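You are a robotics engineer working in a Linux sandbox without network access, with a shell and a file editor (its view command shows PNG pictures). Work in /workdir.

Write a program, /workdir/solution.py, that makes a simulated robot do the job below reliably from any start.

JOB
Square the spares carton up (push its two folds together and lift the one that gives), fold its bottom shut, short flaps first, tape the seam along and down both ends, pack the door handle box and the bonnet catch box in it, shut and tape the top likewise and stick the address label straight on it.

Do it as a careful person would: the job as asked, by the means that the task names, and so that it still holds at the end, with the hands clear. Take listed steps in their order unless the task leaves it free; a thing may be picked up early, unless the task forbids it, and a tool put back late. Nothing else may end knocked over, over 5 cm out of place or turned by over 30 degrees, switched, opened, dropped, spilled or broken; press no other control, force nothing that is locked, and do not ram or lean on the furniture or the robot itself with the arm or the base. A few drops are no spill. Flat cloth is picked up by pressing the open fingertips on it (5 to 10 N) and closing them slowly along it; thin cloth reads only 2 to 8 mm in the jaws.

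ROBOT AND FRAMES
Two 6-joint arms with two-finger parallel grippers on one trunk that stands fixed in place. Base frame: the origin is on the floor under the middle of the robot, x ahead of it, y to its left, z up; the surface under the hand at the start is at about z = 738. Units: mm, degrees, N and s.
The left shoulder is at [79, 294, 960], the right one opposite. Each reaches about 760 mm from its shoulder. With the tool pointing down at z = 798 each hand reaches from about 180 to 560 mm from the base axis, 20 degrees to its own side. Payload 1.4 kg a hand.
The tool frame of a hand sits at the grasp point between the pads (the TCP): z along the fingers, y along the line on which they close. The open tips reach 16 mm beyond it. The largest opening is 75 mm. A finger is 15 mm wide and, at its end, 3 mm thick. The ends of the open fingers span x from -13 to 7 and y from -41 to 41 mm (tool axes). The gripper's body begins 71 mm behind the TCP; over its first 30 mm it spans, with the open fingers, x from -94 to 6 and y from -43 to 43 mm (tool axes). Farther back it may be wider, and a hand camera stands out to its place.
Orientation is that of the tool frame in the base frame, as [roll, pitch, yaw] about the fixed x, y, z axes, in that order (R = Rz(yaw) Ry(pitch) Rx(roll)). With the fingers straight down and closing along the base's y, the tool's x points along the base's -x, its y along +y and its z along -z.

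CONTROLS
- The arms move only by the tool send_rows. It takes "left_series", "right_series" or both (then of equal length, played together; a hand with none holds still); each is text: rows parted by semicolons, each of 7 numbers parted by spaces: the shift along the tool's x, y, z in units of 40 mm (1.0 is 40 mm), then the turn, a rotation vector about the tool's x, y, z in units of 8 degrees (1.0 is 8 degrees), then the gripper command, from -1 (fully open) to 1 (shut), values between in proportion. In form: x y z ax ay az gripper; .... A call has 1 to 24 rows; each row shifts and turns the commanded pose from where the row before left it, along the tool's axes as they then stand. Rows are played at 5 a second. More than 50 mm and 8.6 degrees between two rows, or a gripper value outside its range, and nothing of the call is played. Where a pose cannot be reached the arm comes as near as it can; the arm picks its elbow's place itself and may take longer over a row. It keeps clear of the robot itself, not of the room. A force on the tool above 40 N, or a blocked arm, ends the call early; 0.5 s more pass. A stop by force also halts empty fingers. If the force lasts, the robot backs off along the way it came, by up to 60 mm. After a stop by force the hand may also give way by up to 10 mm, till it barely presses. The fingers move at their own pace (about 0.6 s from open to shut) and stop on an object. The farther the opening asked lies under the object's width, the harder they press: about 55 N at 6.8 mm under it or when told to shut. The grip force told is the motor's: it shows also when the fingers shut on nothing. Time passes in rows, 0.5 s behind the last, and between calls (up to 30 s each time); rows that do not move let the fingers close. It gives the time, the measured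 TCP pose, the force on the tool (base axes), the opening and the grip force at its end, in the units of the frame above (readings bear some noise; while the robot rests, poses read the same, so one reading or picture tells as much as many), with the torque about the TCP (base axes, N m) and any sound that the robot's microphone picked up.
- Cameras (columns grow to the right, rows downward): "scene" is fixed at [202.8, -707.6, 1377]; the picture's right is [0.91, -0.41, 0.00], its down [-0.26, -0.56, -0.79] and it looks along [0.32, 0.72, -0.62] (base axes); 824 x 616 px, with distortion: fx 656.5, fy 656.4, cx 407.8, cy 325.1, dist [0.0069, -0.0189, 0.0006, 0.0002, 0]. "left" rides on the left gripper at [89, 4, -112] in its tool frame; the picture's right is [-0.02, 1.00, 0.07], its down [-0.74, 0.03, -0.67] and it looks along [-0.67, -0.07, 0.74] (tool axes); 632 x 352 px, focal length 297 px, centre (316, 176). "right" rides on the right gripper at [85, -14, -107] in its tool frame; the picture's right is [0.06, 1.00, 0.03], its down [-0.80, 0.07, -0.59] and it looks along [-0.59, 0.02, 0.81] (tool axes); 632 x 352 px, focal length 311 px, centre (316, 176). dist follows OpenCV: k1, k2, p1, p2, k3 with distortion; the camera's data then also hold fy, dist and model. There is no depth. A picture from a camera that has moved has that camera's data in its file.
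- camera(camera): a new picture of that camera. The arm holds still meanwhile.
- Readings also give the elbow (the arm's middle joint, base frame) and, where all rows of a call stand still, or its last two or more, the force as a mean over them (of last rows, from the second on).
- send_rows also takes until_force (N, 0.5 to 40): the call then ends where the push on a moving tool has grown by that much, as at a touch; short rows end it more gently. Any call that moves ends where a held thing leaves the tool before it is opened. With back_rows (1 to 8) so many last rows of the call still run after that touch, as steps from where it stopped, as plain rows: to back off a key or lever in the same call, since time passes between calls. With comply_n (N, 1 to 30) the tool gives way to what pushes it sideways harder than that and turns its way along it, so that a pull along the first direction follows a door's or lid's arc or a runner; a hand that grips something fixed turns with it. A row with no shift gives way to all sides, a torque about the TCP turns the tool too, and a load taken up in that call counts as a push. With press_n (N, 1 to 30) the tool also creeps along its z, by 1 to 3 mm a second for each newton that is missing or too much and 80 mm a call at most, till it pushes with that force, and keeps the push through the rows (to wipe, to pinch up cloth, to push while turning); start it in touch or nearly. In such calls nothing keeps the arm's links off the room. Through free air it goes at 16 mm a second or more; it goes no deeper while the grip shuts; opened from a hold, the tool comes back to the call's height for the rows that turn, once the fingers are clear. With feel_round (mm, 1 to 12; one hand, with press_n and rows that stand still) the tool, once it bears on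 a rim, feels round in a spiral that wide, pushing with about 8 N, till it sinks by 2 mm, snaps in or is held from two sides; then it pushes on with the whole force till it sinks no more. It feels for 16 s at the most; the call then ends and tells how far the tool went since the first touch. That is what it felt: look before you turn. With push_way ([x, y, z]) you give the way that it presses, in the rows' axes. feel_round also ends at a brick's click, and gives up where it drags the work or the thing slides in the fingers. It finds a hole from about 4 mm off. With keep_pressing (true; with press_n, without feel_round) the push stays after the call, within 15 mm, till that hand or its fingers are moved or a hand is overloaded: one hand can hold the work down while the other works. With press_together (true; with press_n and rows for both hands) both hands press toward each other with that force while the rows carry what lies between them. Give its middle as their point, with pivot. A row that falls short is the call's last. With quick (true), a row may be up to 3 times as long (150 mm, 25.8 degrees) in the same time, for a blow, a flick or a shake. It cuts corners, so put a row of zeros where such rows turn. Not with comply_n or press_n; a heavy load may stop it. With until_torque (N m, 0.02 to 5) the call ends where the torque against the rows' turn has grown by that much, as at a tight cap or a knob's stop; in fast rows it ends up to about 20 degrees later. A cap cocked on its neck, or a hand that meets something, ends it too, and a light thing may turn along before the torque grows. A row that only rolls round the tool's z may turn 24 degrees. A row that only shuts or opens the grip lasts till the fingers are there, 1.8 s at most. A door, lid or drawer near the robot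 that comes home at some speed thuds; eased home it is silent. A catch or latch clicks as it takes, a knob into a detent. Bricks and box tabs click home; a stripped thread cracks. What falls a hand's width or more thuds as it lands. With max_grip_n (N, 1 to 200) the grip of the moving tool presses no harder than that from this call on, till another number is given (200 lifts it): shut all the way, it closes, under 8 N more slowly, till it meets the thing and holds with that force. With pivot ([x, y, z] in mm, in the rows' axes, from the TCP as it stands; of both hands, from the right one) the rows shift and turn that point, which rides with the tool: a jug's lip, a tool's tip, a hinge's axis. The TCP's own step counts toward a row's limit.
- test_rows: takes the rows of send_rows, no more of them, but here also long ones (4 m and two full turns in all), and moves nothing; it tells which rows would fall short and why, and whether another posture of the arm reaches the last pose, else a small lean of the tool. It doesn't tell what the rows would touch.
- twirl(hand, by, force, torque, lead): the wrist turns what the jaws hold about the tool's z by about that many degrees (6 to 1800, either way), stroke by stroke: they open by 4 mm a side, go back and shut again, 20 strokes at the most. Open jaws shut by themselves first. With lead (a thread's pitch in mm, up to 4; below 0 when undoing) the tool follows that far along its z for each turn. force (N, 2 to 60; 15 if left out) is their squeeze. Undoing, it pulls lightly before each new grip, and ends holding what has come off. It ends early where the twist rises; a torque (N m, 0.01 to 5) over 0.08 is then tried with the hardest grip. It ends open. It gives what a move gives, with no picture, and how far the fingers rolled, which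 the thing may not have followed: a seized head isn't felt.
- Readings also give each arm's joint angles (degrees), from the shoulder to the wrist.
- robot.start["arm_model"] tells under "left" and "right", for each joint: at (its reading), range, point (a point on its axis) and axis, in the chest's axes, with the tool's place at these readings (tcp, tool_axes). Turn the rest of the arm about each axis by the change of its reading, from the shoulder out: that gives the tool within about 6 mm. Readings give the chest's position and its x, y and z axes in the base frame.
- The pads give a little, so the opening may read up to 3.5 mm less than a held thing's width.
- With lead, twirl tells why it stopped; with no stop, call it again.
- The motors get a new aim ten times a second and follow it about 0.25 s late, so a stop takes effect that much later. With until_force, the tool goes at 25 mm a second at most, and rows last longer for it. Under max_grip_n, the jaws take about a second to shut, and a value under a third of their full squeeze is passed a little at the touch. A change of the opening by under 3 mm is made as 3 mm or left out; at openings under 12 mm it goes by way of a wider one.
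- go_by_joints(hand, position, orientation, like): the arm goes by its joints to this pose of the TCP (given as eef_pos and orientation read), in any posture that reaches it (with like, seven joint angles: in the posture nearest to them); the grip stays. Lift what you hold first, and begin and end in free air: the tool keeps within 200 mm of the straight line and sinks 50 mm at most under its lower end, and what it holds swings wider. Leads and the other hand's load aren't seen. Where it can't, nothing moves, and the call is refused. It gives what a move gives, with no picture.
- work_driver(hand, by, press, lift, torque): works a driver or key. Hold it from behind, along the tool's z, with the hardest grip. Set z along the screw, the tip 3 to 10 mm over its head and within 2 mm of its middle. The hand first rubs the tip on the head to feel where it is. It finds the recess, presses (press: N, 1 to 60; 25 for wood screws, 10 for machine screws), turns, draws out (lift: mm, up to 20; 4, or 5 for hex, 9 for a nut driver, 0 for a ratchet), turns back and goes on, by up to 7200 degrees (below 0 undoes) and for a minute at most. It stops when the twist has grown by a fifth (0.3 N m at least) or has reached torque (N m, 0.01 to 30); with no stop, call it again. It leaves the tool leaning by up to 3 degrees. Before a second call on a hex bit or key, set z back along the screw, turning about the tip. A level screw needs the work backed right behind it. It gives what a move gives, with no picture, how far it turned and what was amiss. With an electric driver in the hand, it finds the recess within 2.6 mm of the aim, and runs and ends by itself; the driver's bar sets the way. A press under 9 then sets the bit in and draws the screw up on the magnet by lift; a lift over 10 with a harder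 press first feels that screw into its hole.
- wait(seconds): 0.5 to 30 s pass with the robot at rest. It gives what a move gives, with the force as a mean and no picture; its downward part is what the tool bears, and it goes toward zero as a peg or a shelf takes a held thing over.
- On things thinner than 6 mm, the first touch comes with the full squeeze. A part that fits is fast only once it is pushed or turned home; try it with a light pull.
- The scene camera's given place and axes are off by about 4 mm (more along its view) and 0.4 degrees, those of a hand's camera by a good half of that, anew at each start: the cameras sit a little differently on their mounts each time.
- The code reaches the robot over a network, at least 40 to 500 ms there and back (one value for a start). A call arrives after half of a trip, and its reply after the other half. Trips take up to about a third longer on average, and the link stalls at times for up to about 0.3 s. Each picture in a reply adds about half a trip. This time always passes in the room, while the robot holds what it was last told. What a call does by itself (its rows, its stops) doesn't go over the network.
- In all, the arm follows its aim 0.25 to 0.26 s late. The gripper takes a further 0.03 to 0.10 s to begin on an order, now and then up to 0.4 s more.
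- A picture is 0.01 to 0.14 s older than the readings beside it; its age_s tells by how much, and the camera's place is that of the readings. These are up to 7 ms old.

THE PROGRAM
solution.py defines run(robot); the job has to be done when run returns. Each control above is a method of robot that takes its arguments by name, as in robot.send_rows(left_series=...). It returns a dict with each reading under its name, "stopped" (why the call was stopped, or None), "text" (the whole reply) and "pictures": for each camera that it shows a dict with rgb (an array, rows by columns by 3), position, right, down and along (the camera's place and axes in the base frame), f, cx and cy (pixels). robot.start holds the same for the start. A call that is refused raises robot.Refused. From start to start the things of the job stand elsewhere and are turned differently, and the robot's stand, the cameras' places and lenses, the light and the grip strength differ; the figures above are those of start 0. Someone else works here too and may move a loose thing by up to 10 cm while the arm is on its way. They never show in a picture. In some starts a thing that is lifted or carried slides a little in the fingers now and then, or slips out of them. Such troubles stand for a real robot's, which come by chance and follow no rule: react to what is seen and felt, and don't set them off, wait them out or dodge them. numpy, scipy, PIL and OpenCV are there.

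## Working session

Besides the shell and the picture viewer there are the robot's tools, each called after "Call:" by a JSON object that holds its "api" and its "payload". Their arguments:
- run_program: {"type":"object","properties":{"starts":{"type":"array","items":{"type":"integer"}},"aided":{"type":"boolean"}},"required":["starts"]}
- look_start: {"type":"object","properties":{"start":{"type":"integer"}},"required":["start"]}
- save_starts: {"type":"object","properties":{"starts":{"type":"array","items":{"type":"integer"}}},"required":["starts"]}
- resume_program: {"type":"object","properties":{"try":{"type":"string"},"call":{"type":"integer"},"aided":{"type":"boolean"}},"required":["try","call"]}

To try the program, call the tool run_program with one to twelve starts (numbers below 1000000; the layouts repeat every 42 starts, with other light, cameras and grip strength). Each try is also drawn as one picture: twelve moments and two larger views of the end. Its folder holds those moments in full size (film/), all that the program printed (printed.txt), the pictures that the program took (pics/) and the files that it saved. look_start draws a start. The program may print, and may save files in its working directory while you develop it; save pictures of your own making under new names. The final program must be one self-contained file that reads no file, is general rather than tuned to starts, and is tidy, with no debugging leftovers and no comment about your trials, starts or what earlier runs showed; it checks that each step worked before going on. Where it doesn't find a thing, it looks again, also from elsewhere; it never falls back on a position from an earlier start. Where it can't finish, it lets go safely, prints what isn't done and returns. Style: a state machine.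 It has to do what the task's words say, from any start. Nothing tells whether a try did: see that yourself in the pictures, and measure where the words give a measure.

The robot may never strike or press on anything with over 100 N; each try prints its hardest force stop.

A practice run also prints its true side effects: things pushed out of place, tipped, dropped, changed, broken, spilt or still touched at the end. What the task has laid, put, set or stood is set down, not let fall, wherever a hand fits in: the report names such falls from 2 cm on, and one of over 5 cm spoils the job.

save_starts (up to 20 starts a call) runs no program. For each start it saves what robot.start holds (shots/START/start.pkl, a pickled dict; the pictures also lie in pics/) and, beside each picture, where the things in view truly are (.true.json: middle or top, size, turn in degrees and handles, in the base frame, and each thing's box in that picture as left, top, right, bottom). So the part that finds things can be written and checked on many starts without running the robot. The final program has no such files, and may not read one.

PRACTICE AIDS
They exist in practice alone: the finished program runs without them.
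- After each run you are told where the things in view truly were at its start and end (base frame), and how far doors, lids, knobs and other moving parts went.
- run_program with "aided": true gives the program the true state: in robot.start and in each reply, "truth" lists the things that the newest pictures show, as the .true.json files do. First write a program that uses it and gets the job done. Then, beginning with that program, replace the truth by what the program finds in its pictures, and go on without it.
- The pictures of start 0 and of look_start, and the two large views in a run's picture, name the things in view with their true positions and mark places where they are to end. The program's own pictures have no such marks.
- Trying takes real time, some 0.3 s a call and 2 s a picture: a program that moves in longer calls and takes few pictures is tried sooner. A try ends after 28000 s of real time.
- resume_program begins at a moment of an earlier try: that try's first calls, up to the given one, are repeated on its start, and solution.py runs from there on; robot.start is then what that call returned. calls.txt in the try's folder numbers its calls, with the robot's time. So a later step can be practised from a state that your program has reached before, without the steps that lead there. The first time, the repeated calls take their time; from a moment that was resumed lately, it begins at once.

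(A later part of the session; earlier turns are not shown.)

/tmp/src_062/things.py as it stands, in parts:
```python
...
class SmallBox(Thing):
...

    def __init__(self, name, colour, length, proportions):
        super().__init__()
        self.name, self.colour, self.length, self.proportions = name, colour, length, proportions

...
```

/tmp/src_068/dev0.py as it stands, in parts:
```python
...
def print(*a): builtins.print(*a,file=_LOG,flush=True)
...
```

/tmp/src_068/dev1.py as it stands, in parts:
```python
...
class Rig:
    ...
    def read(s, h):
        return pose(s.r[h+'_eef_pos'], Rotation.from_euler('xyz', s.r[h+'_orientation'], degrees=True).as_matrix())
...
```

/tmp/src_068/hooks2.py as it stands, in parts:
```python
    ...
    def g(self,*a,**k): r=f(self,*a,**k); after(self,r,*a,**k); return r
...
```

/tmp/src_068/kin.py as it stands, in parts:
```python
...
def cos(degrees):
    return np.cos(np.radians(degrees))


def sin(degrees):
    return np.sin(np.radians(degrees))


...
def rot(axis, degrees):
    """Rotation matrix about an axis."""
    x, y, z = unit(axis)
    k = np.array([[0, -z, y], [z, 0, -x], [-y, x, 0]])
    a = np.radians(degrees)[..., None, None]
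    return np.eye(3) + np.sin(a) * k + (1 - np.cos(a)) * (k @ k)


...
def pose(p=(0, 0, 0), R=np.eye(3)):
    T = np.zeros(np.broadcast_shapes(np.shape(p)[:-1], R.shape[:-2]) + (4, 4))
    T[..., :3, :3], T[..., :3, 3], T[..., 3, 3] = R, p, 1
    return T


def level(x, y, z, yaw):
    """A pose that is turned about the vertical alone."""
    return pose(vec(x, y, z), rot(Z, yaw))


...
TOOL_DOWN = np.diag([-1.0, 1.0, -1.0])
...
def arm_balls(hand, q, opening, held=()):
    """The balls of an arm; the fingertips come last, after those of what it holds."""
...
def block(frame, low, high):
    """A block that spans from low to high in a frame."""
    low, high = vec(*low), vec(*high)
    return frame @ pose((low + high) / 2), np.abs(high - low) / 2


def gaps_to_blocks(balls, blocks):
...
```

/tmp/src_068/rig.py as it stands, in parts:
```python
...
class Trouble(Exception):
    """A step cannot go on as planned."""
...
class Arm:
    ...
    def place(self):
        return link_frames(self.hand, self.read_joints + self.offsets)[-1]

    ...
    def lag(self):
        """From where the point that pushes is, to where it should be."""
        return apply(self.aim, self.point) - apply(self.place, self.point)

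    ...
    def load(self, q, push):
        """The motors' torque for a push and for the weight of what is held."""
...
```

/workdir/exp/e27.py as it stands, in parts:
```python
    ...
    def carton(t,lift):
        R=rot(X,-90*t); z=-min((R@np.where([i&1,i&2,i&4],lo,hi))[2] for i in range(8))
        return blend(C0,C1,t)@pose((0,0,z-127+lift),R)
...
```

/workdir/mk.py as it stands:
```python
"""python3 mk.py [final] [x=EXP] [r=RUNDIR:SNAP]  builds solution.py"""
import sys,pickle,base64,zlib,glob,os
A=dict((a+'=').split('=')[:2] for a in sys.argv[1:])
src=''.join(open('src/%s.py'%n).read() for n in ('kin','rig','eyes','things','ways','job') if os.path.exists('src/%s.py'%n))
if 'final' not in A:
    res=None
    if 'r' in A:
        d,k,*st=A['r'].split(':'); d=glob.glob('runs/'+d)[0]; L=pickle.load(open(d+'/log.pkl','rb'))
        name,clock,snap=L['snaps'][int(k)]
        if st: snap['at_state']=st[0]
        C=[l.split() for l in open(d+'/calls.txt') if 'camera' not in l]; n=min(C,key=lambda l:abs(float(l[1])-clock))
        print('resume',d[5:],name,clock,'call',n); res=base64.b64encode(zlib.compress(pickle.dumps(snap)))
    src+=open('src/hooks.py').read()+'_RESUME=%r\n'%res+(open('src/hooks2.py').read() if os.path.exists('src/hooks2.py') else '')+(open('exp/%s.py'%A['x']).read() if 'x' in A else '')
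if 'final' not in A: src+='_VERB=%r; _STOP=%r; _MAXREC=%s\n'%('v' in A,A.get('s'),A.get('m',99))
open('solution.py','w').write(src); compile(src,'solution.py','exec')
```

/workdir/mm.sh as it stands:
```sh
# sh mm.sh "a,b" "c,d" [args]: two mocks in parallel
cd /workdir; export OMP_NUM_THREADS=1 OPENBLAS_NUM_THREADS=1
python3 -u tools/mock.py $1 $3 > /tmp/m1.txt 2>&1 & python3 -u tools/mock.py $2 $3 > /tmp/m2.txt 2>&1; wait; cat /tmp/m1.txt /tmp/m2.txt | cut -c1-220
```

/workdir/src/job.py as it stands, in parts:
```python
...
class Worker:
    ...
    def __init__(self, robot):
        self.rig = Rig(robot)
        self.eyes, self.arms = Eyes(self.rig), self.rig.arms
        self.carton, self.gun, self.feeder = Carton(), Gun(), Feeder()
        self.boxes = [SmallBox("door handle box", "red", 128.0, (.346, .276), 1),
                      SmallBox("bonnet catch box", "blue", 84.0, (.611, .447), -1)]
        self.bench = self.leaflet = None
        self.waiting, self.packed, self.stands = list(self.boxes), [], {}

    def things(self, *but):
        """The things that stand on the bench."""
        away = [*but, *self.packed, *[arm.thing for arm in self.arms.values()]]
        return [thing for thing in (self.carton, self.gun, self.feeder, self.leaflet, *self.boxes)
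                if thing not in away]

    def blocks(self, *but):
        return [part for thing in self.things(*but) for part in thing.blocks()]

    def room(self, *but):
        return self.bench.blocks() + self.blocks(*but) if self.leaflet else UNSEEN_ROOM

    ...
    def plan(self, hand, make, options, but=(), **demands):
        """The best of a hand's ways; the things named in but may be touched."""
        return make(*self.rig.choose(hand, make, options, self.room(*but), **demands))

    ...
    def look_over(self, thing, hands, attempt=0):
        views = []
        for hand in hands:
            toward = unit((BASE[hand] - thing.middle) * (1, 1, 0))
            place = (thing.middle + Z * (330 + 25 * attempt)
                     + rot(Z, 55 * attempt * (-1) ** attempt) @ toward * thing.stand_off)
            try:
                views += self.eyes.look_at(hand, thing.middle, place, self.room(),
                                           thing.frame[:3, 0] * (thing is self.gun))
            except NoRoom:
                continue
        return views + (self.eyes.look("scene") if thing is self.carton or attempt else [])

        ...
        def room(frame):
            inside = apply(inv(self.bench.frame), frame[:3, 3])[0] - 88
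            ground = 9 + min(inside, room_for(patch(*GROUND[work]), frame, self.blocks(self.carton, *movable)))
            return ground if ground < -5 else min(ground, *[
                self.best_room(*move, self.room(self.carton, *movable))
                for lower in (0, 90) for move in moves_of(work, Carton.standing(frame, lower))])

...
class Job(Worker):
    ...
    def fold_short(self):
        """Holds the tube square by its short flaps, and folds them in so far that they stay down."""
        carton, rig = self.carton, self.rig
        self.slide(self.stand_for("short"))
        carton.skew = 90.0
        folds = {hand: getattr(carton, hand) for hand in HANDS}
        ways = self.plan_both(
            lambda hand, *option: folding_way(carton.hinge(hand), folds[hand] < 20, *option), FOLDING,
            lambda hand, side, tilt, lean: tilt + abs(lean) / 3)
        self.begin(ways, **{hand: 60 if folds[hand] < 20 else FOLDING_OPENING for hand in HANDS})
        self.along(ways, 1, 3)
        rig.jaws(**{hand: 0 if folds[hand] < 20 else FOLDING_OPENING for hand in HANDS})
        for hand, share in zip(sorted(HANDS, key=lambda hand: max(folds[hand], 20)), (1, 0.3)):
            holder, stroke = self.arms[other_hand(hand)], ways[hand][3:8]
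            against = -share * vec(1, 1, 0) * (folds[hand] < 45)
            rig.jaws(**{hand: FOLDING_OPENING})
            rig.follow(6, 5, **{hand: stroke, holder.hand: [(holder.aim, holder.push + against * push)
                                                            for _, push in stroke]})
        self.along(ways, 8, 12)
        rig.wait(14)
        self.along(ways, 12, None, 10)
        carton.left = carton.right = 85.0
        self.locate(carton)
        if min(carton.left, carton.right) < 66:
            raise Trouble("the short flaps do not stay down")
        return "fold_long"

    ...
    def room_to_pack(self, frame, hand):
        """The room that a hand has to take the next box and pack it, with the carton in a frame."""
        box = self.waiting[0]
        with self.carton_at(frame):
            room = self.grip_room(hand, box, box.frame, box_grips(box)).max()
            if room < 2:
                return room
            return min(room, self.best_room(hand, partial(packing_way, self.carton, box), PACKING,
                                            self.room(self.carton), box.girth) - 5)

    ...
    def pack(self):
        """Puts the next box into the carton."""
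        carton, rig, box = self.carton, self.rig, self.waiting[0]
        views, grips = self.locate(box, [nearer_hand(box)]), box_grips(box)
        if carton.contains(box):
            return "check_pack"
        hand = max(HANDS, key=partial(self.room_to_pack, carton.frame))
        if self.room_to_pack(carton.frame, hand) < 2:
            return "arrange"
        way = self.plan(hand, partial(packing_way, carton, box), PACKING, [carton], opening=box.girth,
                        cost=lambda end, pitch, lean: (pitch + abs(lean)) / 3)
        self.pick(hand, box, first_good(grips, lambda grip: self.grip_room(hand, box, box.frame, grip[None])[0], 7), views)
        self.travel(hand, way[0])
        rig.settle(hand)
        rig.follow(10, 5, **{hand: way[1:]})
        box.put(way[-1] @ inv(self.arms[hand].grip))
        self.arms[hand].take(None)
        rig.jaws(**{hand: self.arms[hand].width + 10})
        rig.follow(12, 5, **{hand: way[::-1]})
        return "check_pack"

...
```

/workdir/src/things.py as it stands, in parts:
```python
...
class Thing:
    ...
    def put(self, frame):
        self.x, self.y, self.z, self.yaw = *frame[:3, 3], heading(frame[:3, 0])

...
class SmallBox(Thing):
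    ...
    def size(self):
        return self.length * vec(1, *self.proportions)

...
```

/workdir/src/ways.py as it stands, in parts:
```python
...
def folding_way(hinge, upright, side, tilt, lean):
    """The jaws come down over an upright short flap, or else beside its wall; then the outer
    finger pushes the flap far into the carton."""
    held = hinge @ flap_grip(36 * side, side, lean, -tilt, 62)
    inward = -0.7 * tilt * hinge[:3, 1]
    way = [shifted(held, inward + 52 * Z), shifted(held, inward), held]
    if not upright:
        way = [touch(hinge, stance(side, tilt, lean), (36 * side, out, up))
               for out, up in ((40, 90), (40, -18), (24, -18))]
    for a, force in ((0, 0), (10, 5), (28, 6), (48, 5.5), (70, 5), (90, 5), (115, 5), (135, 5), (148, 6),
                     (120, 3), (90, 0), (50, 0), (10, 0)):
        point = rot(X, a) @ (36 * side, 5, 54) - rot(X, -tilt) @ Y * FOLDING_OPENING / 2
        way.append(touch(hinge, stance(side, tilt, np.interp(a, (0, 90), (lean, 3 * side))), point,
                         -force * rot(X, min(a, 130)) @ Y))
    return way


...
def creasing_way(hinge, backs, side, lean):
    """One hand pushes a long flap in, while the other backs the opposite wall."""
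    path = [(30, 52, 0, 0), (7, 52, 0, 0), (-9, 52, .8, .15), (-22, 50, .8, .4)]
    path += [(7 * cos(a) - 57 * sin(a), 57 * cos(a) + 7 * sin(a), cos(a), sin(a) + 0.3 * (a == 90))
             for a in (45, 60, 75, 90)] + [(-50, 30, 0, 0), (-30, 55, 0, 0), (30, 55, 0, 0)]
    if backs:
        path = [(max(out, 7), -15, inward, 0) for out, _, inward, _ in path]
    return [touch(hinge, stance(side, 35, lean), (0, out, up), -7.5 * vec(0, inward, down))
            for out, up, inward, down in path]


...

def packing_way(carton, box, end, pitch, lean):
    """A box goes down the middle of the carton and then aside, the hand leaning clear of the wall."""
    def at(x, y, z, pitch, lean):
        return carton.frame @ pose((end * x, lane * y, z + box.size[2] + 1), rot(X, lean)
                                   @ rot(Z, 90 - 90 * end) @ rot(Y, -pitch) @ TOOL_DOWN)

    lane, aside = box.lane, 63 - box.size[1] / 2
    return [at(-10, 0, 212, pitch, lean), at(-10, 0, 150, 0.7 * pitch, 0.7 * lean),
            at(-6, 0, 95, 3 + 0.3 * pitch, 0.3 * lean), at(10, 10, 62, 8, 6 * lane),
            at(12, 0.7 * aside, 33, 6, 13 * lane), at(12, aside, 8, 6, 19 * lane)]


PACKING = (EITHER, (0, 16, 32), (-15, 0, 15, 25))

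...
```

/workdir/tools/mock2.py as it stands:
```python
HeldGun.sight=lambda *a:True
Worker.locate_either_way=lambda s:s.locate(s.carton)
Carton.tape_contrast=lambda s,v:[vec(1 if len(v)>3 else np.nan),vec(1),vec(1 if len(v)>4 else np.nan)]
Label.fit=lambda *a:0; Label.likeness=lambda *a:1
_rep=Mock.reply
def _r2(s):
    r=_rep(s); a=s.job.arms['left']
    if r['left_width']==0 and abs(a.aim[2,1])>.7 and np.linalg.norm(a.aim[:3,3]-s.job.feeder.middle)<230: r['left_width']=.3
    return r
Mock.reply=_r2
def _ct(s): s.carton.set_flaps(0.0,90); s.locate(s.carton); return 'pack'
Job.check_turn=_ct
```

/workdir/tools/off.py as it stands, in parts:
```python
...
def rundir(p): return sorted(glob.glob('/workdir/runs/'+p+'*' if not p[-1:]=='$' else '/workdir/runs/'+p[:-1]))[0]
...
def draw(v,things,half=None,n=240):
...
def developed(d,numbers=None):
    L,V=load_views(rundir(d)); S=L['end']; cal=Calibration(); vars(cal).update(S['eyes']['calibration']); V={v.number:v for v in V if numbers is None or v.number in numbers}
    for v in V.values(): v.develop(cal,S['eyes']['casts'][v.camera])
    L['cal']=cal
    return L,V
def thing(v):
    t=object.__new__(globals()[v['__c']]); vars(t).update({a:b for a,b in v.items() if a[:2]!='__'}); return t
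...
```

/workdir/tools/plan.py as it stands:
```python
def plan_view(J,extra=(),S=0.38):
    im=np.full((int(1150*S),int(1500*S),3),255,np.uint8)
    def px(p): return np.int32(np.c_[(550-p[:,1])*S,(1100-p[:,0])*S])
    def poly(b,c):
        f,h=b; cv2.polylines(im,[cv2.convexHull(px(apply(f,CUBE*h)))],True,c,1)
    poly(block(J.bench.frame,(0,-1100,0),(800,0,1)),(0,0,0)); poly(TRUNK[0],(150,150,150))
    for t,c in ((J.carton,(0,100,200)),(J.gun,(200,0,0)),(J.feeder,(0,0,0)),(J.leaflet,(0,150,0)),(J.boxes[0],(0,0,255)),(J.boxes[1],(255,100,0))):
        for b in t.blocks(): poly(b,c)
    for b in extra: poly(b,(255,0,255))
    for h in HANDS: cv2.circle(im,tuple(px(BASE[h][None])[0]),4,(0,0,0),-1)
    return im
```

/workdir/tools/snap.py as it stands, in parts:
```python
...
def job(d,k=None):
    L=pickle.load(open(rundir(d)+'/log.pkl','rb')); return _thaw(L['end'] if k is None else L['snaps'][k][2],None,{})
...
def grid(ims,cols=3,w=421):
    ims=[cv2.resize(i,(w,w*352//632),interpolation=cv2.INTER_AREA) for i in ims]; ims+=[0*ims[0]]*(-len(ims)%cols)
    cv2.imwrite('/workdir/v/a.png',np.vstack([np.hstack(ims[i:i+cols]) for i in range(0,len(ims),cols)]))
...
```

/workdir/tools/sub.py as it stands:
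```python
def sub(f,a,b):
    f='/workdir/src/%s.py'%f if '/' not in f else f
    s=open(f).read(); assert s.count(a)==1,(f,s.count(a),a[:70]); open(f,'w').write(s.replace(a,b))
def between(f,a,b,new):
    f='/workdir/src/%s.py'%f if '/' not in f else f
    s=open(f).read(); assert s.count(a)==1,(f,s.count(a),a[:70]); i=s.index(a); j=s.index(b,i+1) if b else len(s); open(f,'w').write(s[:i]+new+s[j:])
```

```bash
cd /workdir && python3 - <<'E'
exec(open('/workdir/tools/sub.py').read())
sub('ways','(10, 5), (28, 6), (48, 5.5), (70, 5)','(10, 6), (28, 8), (48, 7), (70, 5.5)')
sub('ways','(-9, 52, .8, .15), (-22, 50, .8, .4)]','(-6, 52, 1.1, .25), (-21, 51, 1.3, .5)]')
sub('ways','cos(a), sin(a) + 0.3 * (a == 90))','1.4 * cos(a), sin(a) + 0.3 * (a == 90))')
sub('job','''for _, push in stroke]})
''','''for _, push in stroke]})
            if np.linalg.norm(self.arms[hand].lag[:2]) > 28:
                raise Trouble("a short flap does not give")
''')
E
grep -A14 "^22 " runs/068_start3/out.txt | cut -c1-150; cat > /tmp/t.py <<'E'
exec(open('/workdir/tools/snap.py').read())
exec(open('/workdir/tools/plan.py').read())
J=job('068_start3$',24); L=pickle.load(open(rundir('068_start3$')+'/log.pkl','rb')); a=J.arms['right']; room=J.room(); ex=[]
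for n,kw,r in L['calls']:
    if 1322<r.get('clock',0)<1356 and 'right_series' in kw:
        a.read(r); b=arm_balls('right',a.read_joints+a.offsets,a.width); g=np.array([gaps_to_blocks(b,[k]) for k in room])[:,1:-4]; i,j=np.unravel_index(g.argmin(),g.shape)
        print(r['clock'],a.place[:3,3].round(),r['right_force'],'gap %.0f block %d/%d ball %d'%(g.min(),i,len(room),j+1),'forearm',g[:,:11].min().round(),np.unravel_index(g[:,:11].argmin(),(len(room),11)))
        if 1338<r['clock']<1339.5: ex=[block(pose(c),-R*np.ones(3),R*np.ones(3)) for c,R in zip(*b)]; print(np.c_[b[0],b[1]][:14].round())
print(len(J.bench.blocks()))
cv2.imwrite('v/a.png',plan_view(J,ex[:14]))
E
python3 /tmp/t.py; grep -n "def arm_balls" -B14 -A24 src/kin.py
```

```text
22 pack t1194 cpu148
  see bonnet #120 (192 253 90) err [0 1 0] -0.0  0.00 NOT FOUND
  see bonnet #122 (191 247 89) err [ 0 -5  0] -0.9  0.38
23 arrange t1206 cpu149
  see carton #125 (379 -229 -77) err [-1 -2  2] -1.0 skew 94/92 rblf 3/0 3/1 3/1 0/1 0.77
  see bonnet #126 (193 251 89) err [ 1 -1  0] -1.6  0.17
  see bonnet #127 (253 247 89) err [ 1 -2  0] 0.1  0.44
  see bonnet #128 (249 248 89) err [-3 -1  0] -0.4  0.45
  see bonnet #128 (249 248 89) err [-3 -1  0] -0.6  0.44
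24 pack t1302 cpu162
  see bonnet #129 (243 179 81) err [ 0 -3  0] -0.1  0.37
  see bonnet #130 (244 182 81) err [2 0 0] -0.3  0.53
  see bonnet #130 (244 181 81) err [ 1 -1  0] -0.1  0.49
  ! 1338.9 the right forearm leant on something, up to 5 N
  ! 1340.2 the right forearm leant on something, up to 5 N
1322.3 [245. 179. 761.] [0.2, -0.6, 0.2] gap 12 block 22/23 ball 27 forearm 81.0 (np.int64(1), np.int64(9))
1323.2 [245. 179. 761.] [-0.1, 0.0, -0.1] gap 12 block 22/23 ball 27 forearm 81.0 (np.int64(1), np.int64(9))
1325.5 [245. 179. 819.] [0.4, 0.9, -1.6] gap 70 block 22/23 ball 26 forearm 80.0 (np.int64(1), np.int64(9))
1331.2 [ 395. -172.  987.] [0.6, -1.3, -0.9] gap 100 block 6/23 ball 27 forearm 203.0 (np.int64(12), np.int64(10))
1332.4 [ 379. -216.  985.] [0.9, 0.6, -1.2] gap 88 block 12/23 ball 26 forearm 192.0 (np.int64(12), np.int64(10))
1333.3 [ 376. -220.  986.] [0.4, 0.6, -2.3] gap 88 block 12/23 ball 26 forearm 192.0 (np.int64(12), np.int64(10))
1338.9 [ 358. -248.  792.] [-1.6, -0.1, -0.9] gap -12 block 6/23 ball 10 forearm -12.0 (np.int64(6), np.int64(9))
[[  80. -298.  960.   55.]
 [ 136. -292. 1042.   40.]
 [ 181. -288. 1108.   40.]
 [ 229. -283. 1177.   50.]
 [ 277. -278. 1166.   30.]
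 [ 309. -275. 1166.   40.]
 [ 351. -271. 1123.   32.]
 [ 389. -267. 1077.   32.]
 [ 430. -263. 1027.   44.]
 [ 470. -259.  984.   30.]
 [ 480. -258.  936.   40.]
 [ 411. -265.  955.   42.]
 [ 402. -270.  921.   38.]
 [ 416. -296.  879.   27.]]
1340.2 [ 358. -248.  793.] [0.2, -0.8, 1.1] gap -12 block 6/23 ball 10 forearm -12.0 (np.int64(6), np.int64(9))
1345.3 [ 375. -223.  983.] [0.4, 0.3, -0.9] gap 82 block 12/23 ball 26 forearm 189.0 (np.int64(12), np.int64(10))
1353.3 [ 304. -268.  995.] [0.6, 0.5, 0.6] gap 78 block 12/23 ball 26 forearm 172.0 (np.int64(12), np.int64(10))
3
175-# ---------------------------------------------------------------- clearance
176-# An arm is a set of balls (x, y, z, radius) on its links; the room is a set of blocks.
177-
178-LINK_BALLS = {
179-    1: [(0, 0, 0, 55), (0, 0, 100, 40), (0, 0, 180, 40)],
180-    2: [(0, 0, 0, 50), (40, 0, 30, 30), (60, 0, 55, 40), (120, 0, 60, 32), (180, 0, 60, 32)],
181-    3: [(0, 0, 0, 44), (50, 0, -30, 30), (72, 0, -74, 40)],
182-    6: [(-44, 0, -166, 42), (-44, 0, -130, 38), (-68, 20, -90, 27), (-68, -20, -90, 27),
183-        (-20, 20, -90, 27), (-20, -20, -90, 27), (20, 0, -115, 14), (55, 0, -115, 14),
184-        (92, 0, -118, 24)]}
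185-FINGER_BALLS = np.array([(-82, 2, -54, 13), (-52, 2, -48, 14), (-8, 2, -48, 15), (-28, 2, -30, 13),
186-                         (-6, 2, -12, 11), (-3, 1, 10, 5)])
187-
188-
189:def arm_balls(hand, q, opening, held=()):
190-    """The balls of an arm; the fingertips come last, after those of what it holds."""
191-    frames = link_frames(hand, q)
192-    fingers = np.repeat(FINGER_BALLS + vec(0, opening / 2, 0, 0), 2, 0)
193-    fingers[::2, 1] *= -1
194-    groups = list(LINK_BALLS.items()) + [(6, np.vstack([np.reshape(held, (-1, 4)), fingers]))]
195-    centres = np.concatenate([apply(frames[i], np.array(b)[:, :3]) for i, b in groups], -2)
196-    return centres, np.concatenate([np.array(b)[:, 3] for _, b in groups])
197-
198-
199-def shunned(balls):
200-    """An arm's balls as the other arm has to keep from them: wider about the elbow."""
201-    centres, radii = balls
202-    return centres, radii + 48 * (np.arange(len(radii)) == 4)
203-
204-
205-def block(frame, low, high):
206-    """A block that spans from low to high in a frame."""
207-    low, high = vec(*low), vec(*high)
208-    return frame @ pose((low + high) / 2), np.abs(high - low) / 2
209-
210-
211-def gaps_to_blocks(balls, blocks):
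212-    centres, radii = balls
213-    gap = np.full(centres.shape[:-1], 999.0)
```

View /workdir/v/a.png

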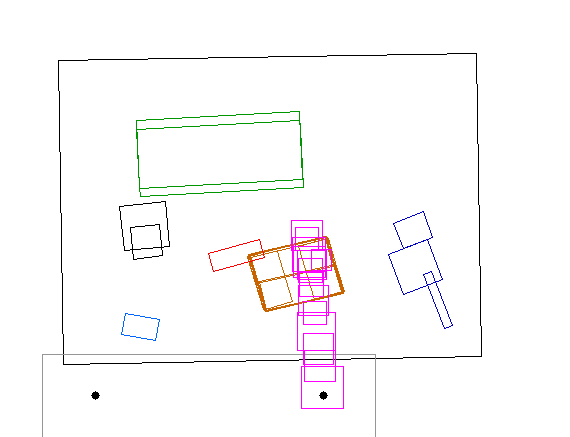

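```bash
cd /workdir && awk '/^class SmallBox/,/^class Feeder/' src/things.py; grep -n "lane" src/*.py tools/*.py | grep -v "^src/ways\|plane" | cut -c1-170; sed -n 135,142p src/things.py
```

```text
class SmallBox(Thing):
    """A coloured box with a white band along its top."""

    sure, weight, squeeze = 0.15, 1.5, 20

    def __init__(self, name, colour, length, proportions, lane):
        super().__init__()
        self.name, self.colour, self.length, self.proportions = name, colour, length, proportions
        self.lane = lane                    # the side of the carton on which it is packed

    @property
    def size(self):
        return self.length * vec(1, *self.proportions)

    @property
    def girth(self):
        return self.size[1]

    def parts(self):
        return [(slab((-.5, -.5, 0), (.5, .5, 1)) * self.size, "some " + self.colour),
                (slab((-.48, -.42, 1), (.48, -.02, 1)) * self.size, "any")]

    def search(self, views, reach, others=()):
        def merit(frame):
            self.put(frame)
            return self.support(views)[0]

        super().search(views, reach, others)
        self.put(max([self.frame @ level(x, y, 0, yaw) for x in (-15, 0, 15)
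                      for y in range(-49, 50, 7) for yaw in (0, 180)], key=merit))


class Feeder(Thing):
src/things.py:148:    def __init__(self, name, colour, length, proportions, lane):
src/things.py:151:        self.lane = lane                    # the side of the carton on which it is packed
tools/mock.py:32:    j.gun_place=j.gun.frame; j.waiting=list(j.boxes); j.boxes[0].lane=1; j.boxes[1].lane=-1
                rim = cv2.dilate(part, np.ones((7, 7))) - part
                score += cv2.filter2D(chart, -1, part / part.sum() - 0.7 * rim / rim.sum(),
                                      borderType=cv2.BORDER_CONSTANT)
            if score.max() > best:
                best = score.max()
                self.put(level(*grid.reshape(-1, 3)[score.argmax()], yaw))
```

```bash
cd /workdir && cat > /tmp/t.py <<'E'
exec(open('/workdir/tools/snap.py').read())
J=job('068_start3$',23)
L,V=developed('068_start3$',[120,126,129])
I=[draw(v,[J.boxes[1]]) for v in V.values()]
I+=[cv2.cvtColor(np.uint8(np.clip(v.shows['blue'].astype(float)+128,0,255)),cv2.COLOR_GRAY2BGR) for v in V.values()]
grid(I)
E
python3 /tmp/t.py; grep -n "class View" -A75 src/eyes.py
```

```text
24:class View:
25-    """A picture without distortion, and how the arms were read when it was taken."""
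26-
27-    def __init__(self, camera, picture, arms):
28-        self.camera, self.rgb = camera, np.ascontiguousarray(picture["rgb"], np.uint8)
29-        self.lens = np.array([[picture["f"], 0, picture["cx"] - 0.5],
30-                              [0, picture.get("fy", picture["f"]), picture["cy"] - 0.5], [0, 0, 1]])
31-        if "dist" in picture:
32-            self.rgb = cv2.undistort(self.rgb, self.lens, np.array(picture["dist"], float))
33-        self.given = pose(picture["position"], axes(picture["along"], picture["right"]))
34-        self.place = self.given
35-        if camera in arms:
36-            self.given = inv(arms[camera].reading) @ self.given
37-        self.joints = {hand: arm.read_joints for hand, arm in arms.items()}
38-        self.widths = {hand: arm.width for hand, arm in arms.items()}
39-        self.held = {hand: arm.held for hand, arm in arms.items()}
40-
41-    def depths(self, points):
42-        return (points - self.place[:3, 3]) @ self.place[:3, 2]
43-
44-    def pixels(self, points):
45-        seen = (points - self.place[:3, 3]) @ self.place[:3, :3]
46-        return seen[..., :2] / np.maximum(seen[..., 2:], 5) @ self.lens[:2, :2] + self.lens[:2, 2]
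47-
48-    def robot_mask(self, offsets):
49-        """Where the robot's own parts may cover the picture."""
50-        mask = np.zeros(self.rgb.shape[:2], np.uint8)
51-        for points in TRUNK_OUTLINES:
52-            ahead = points[self.depths(points) > 20]
53-            if len(ahead):
54-                paint(mask, self.pixels(ahead))
55-        for hand in HANDS:
56-            q = self.joints[hand] + offsets[hand]
57-            if hand == self.camera:
58-                tool = link_frames(hand, q)[-1]
59-                finger = FINGER_OUTLINE + Y * self.widths[hand] / 2
60-                for outline in (finger, finger * (1, -1, 1), PALM_OUTLINE):
61-                    paint(mask, self.pixels(apply(tool, outline)))
62-                continue
63-            centres, radii = arm_balls(hand, q, self.widths[hand], self.held[hand])
64-            for centre, radius in [*zip(centres, radii), (BASE[hand], 60)]:
65-                depth = self.depths(centre)
66-                if depth > 2 * radius:
67-                    size = (1.2 * radius + 5) * self.lens[0, 0] / depth
68-                    cv2.circle(mask, self.pixels(centre).astype(int).tolist(), int(size), 1, -1)
69-        return mask > 0
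70-
71-    def tints(self):
72-        """Brightness, and the logarithms of red over green and of green over blue."""
73-        rgb = cv2.GaussianBlur(self.rgb.astype(np.float32), (0, 0), 0.7) + 8
74-        return rgb.mean(2), -np.diff(np.log(rgb))
75-
76-    def develop(self, calibration, cast):
77-        """Places the picture in the room and rates each pixel, from -100 to 100, by colours."""
78-        self.place = calibration.place_of(self)
79-        self.free = ~self.robot_mask(calibration.offsets) & self.rgb.any(2)
80-        bright, tints = self.tints()
81-        red, yellow = np.moveaxis(tints - cast, -1, 0)
82-        lit = np.clip((bright - 22) / 12, 0, 1)
83-        shade = np.log(bright + 10)
84-        total, share = [cv2.blur(np.float32(image * self.free), (41, 41)) for image in (shade, 1)]
85-        dark = (total / np.maximum(share, 1e-3) - shade) / 0.2
86-        redness = lit * (red - 0.8 * np.maximum(yellow, 0)) / 0.1 - 2.4
87-        brown, blue = lit * (0.5 * red + 0.87 * yellow), lit * (-0.8 * red - 0.6 * yellow)
88-        amounts = {"card": np.minimum(brown / 0.065 - 2, -redness),
89-                   "tape": np.minimum(brown / 0.08 - 6.5, -redness),
90-                   "red": redness, "blue": blue / 0.1 - 2.2, "bluish": blue / 0.04 - 3.5,
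91-                   "ink": lit * np.minimum(yellow - 0.1, 0.15 * yellow - red) / 0.04,
92-                   "dark": dark, "pale": -dark, "any": 0}
93-        amounts |= {"some " + name: np.maximum(amounts[name], -0.25)
94-                    for name in ("red", "blue", "tape")}
95-        amounts |= {"no card": -amounts["card"], "no tape": np.minimum(-amounts["tape"], 0)}
96-        self.shows = {name: np.int8(100 * np.clip(amount, -1, 1) * self.free)
97-                      for name, amount in amounts.items()}
98-        self.slopes = np.dstack(np.gradient(shade)[::-1]) * self.free[..., None]
99-
```

View /workdir/v/a.png

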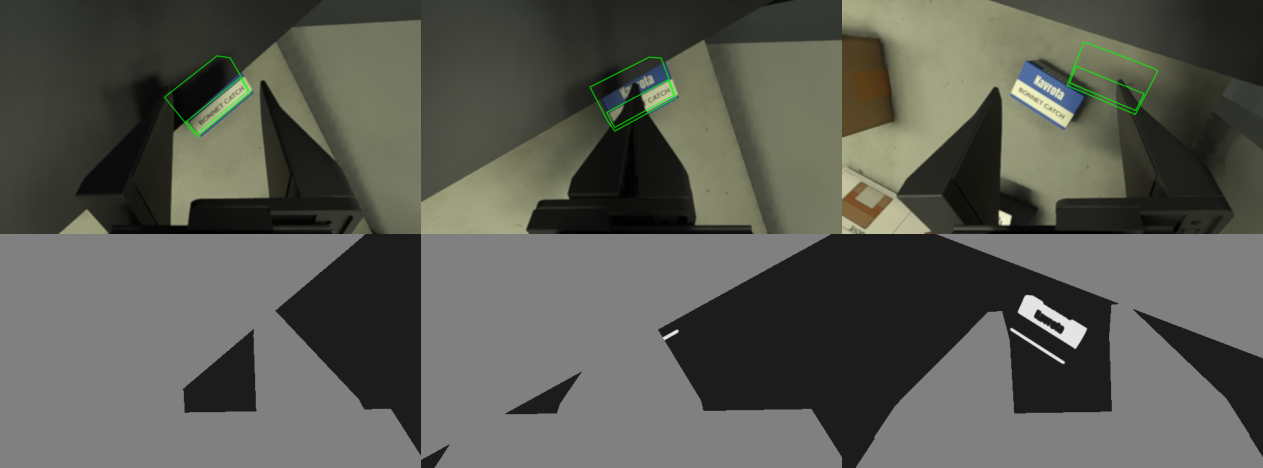

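```bash
cd /workdir && python3 - <<'E'
exec(open('/workdir/tools/sub.py').read())
sub('things','length, proportions, lane):','length, proportions):')
sub('things','        self.lane = lane                    # the side of the carton on which it is packed\n','')
sub('job','(.346, .276), 1)','(.346, .276))'); sub('job','(.611, .447), -1)','(.611, .447))')
between('ways','def packing_way','PACKING =','''def packing_way(carton, box, first, end, pitch, lean):
    """A box goes down the middle of the carton and then aside, the hand leaning clear of the
    wall: the first box to the far side, the second to the near one."""
    def at(x, y, z, pitch, lean):
        return carton.frame @ pose((end * x, y, z + box.size[2] + 1), rot(X, lean)
                                   @ rot(Z, 90 - 90 * end) @ rot(Y, -pitch) @ TOOL_DOWN)

    aside, last = (63 - box.girth / 2, 19) if first else (box.girth / 2 - 53, -9)
    return [at(-10, 0, 212, pitch, lean), at(-10, 0, 150, 0.7 * pitch, 0.7 * lean),
            at(-6, 0, 95, 3 + 0.3 * pitch, 0.3 * lean), at(10, 0.25 * aside, 62, 8, 0.3 * last),
            at(12, 0.75 * aside, 33, 6, 0.7 * last), at(12, aside, 0.42 * abs(last), 6, last)]


''')
sub('job','partial(packing_way, self.carton, box), PACKING','partial(packing_way, self.carton, box, not self.packed), PACKING')
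sub('job','partial(packing_way, carton, box), PACKING','partial(packing_way, carton, box, not self.packed), PACKING')
sub('job','''@ toward * thing.stand_off)
''','''@ toward * thing.stand_off)
            place[0] = max(place[0], 200)
''')
sub('/workdir/tools/mock.py',"; j.boxes[0].lane=1; j.boxes[1].lane=-1","")
sub('/workdir/tools/mock.py',"    j.gun_place=j.gun.frame;","""    if k>=42:
        R=np.random.default_rng(k); G=pose((400,-100,0))@level(*R.uniform(-12,12,2),R.uniform(-8,8),R.uniform(-2,2))@pose((-400,100,0))
        for t in j.things(): t.put(G@t.frame)
        j.bench.frame=G@j.bench.frame; j.bench.plane=j.bench.plane+PLANE_Z*G[2,3]
    j.gun_place=j.gun.frame;""")
E
awk '/^class Bench/,0' src/things.py | tail -26; awk '/^class Leaflet/,/^class Gun/' src/things.py | tail -12
```

```text
                self.frame = level(*rot(Z, yaw) @ grid[i, j + 275], yaw)

    def level_with(self, things):
        """Lays the top through the feet of some things."""
        feet = np.array([thing.frame[:3, 3] for thing in things])
        spread = feet - feet.mean(0)
        slope = np.linalg.solve(spread[:, :2].T @ spread[:, :2] + 150 ** 2 * np.eye(2),
                                spread[:, :2].T @ spread[:, 2])
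        self.plane = np.r_[slope, feet.mean(0) @ np.r_[-slope, 1]]

    def at(self, x, y, yaw=0):
        return level(x, y, self.plane @ (x, y, 1), yaw)

    def places(self, xs, ys, yaws):
        return np.array([self.at(*place) for place in itertools.product(xs, ys, yaws)])

    def beyond(self):
        """Blocks that fill the room around the top."""
        return [block(self.frame, (x - 2000, y - 2000, -500), (x + 2000, y + 2000, 500))
                for x, y in ((-2000, 0), (2800, 0), (0, 2000), (0, -3100))]

    def blocks(self):
        top = pose(Z * self.plane[2], axes(np.r_[-self.plane[:2], 1], X))
        return [block(top, (-500, -1500, -700), (1500, 1500, 0)),
                block(self.frame, (60, -10, -700), (900, 200, 1500)),
                block(self.frame, (790, -2000, -700), (1000, 200, 1500))]
        if most < 30:
            raise Trouble("the leaflet was not found")

    def parts(self):
        return [(apply(self.board, slab((-210, 0, 0), (210, 305, 0))), "pale")]

    def blocks(self):
        return [block(self.frame @ self.board, (-215, 0, -20), (215, 310, 5)),
                block(self.frame, (-215, -80, 0), (215, 100, 40))]


class Gun(Thing):
```

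```bash
cd /workdir && sed -i 's/PLANE_Z/Z/' tools/mock.py && sh mm.sh 10,1,52 3,12,43 && python3 mk.py m=3
```

```text
10 ok None t1246 calls 572 pics 108 cpu 122 lay_outs 4
1 ok None t1314 calls 588 pics 102 cpu 53 lay_outs 2
52 FAIL lay_out 2 Trouble('the bonnet catch box could not be moved') lay_out:506 park:274
3 ok None t1319 calls 599 pics 105 cpu 47 lay_outs 2
12 ok None t1294 calls 589 pics 102 cpu 42 lay_outs 2
43 FAIL take_gun 7 Trouble('there is no room to turn the tape gun') take_gun:629 lay_gun_ready:347 shift_gun:340
```

```bash
cd /workdir && (nohup sh mm.sh 42,45,46,47,50,51,53,54,55,56,57,58,59,60,61,63 64,65,67,68,69,70,72,73,74,75,77,79,80,81,82 > /tmp/all.txt 2>&1 &) ; sleep 3; echo started
```

```text
started
```

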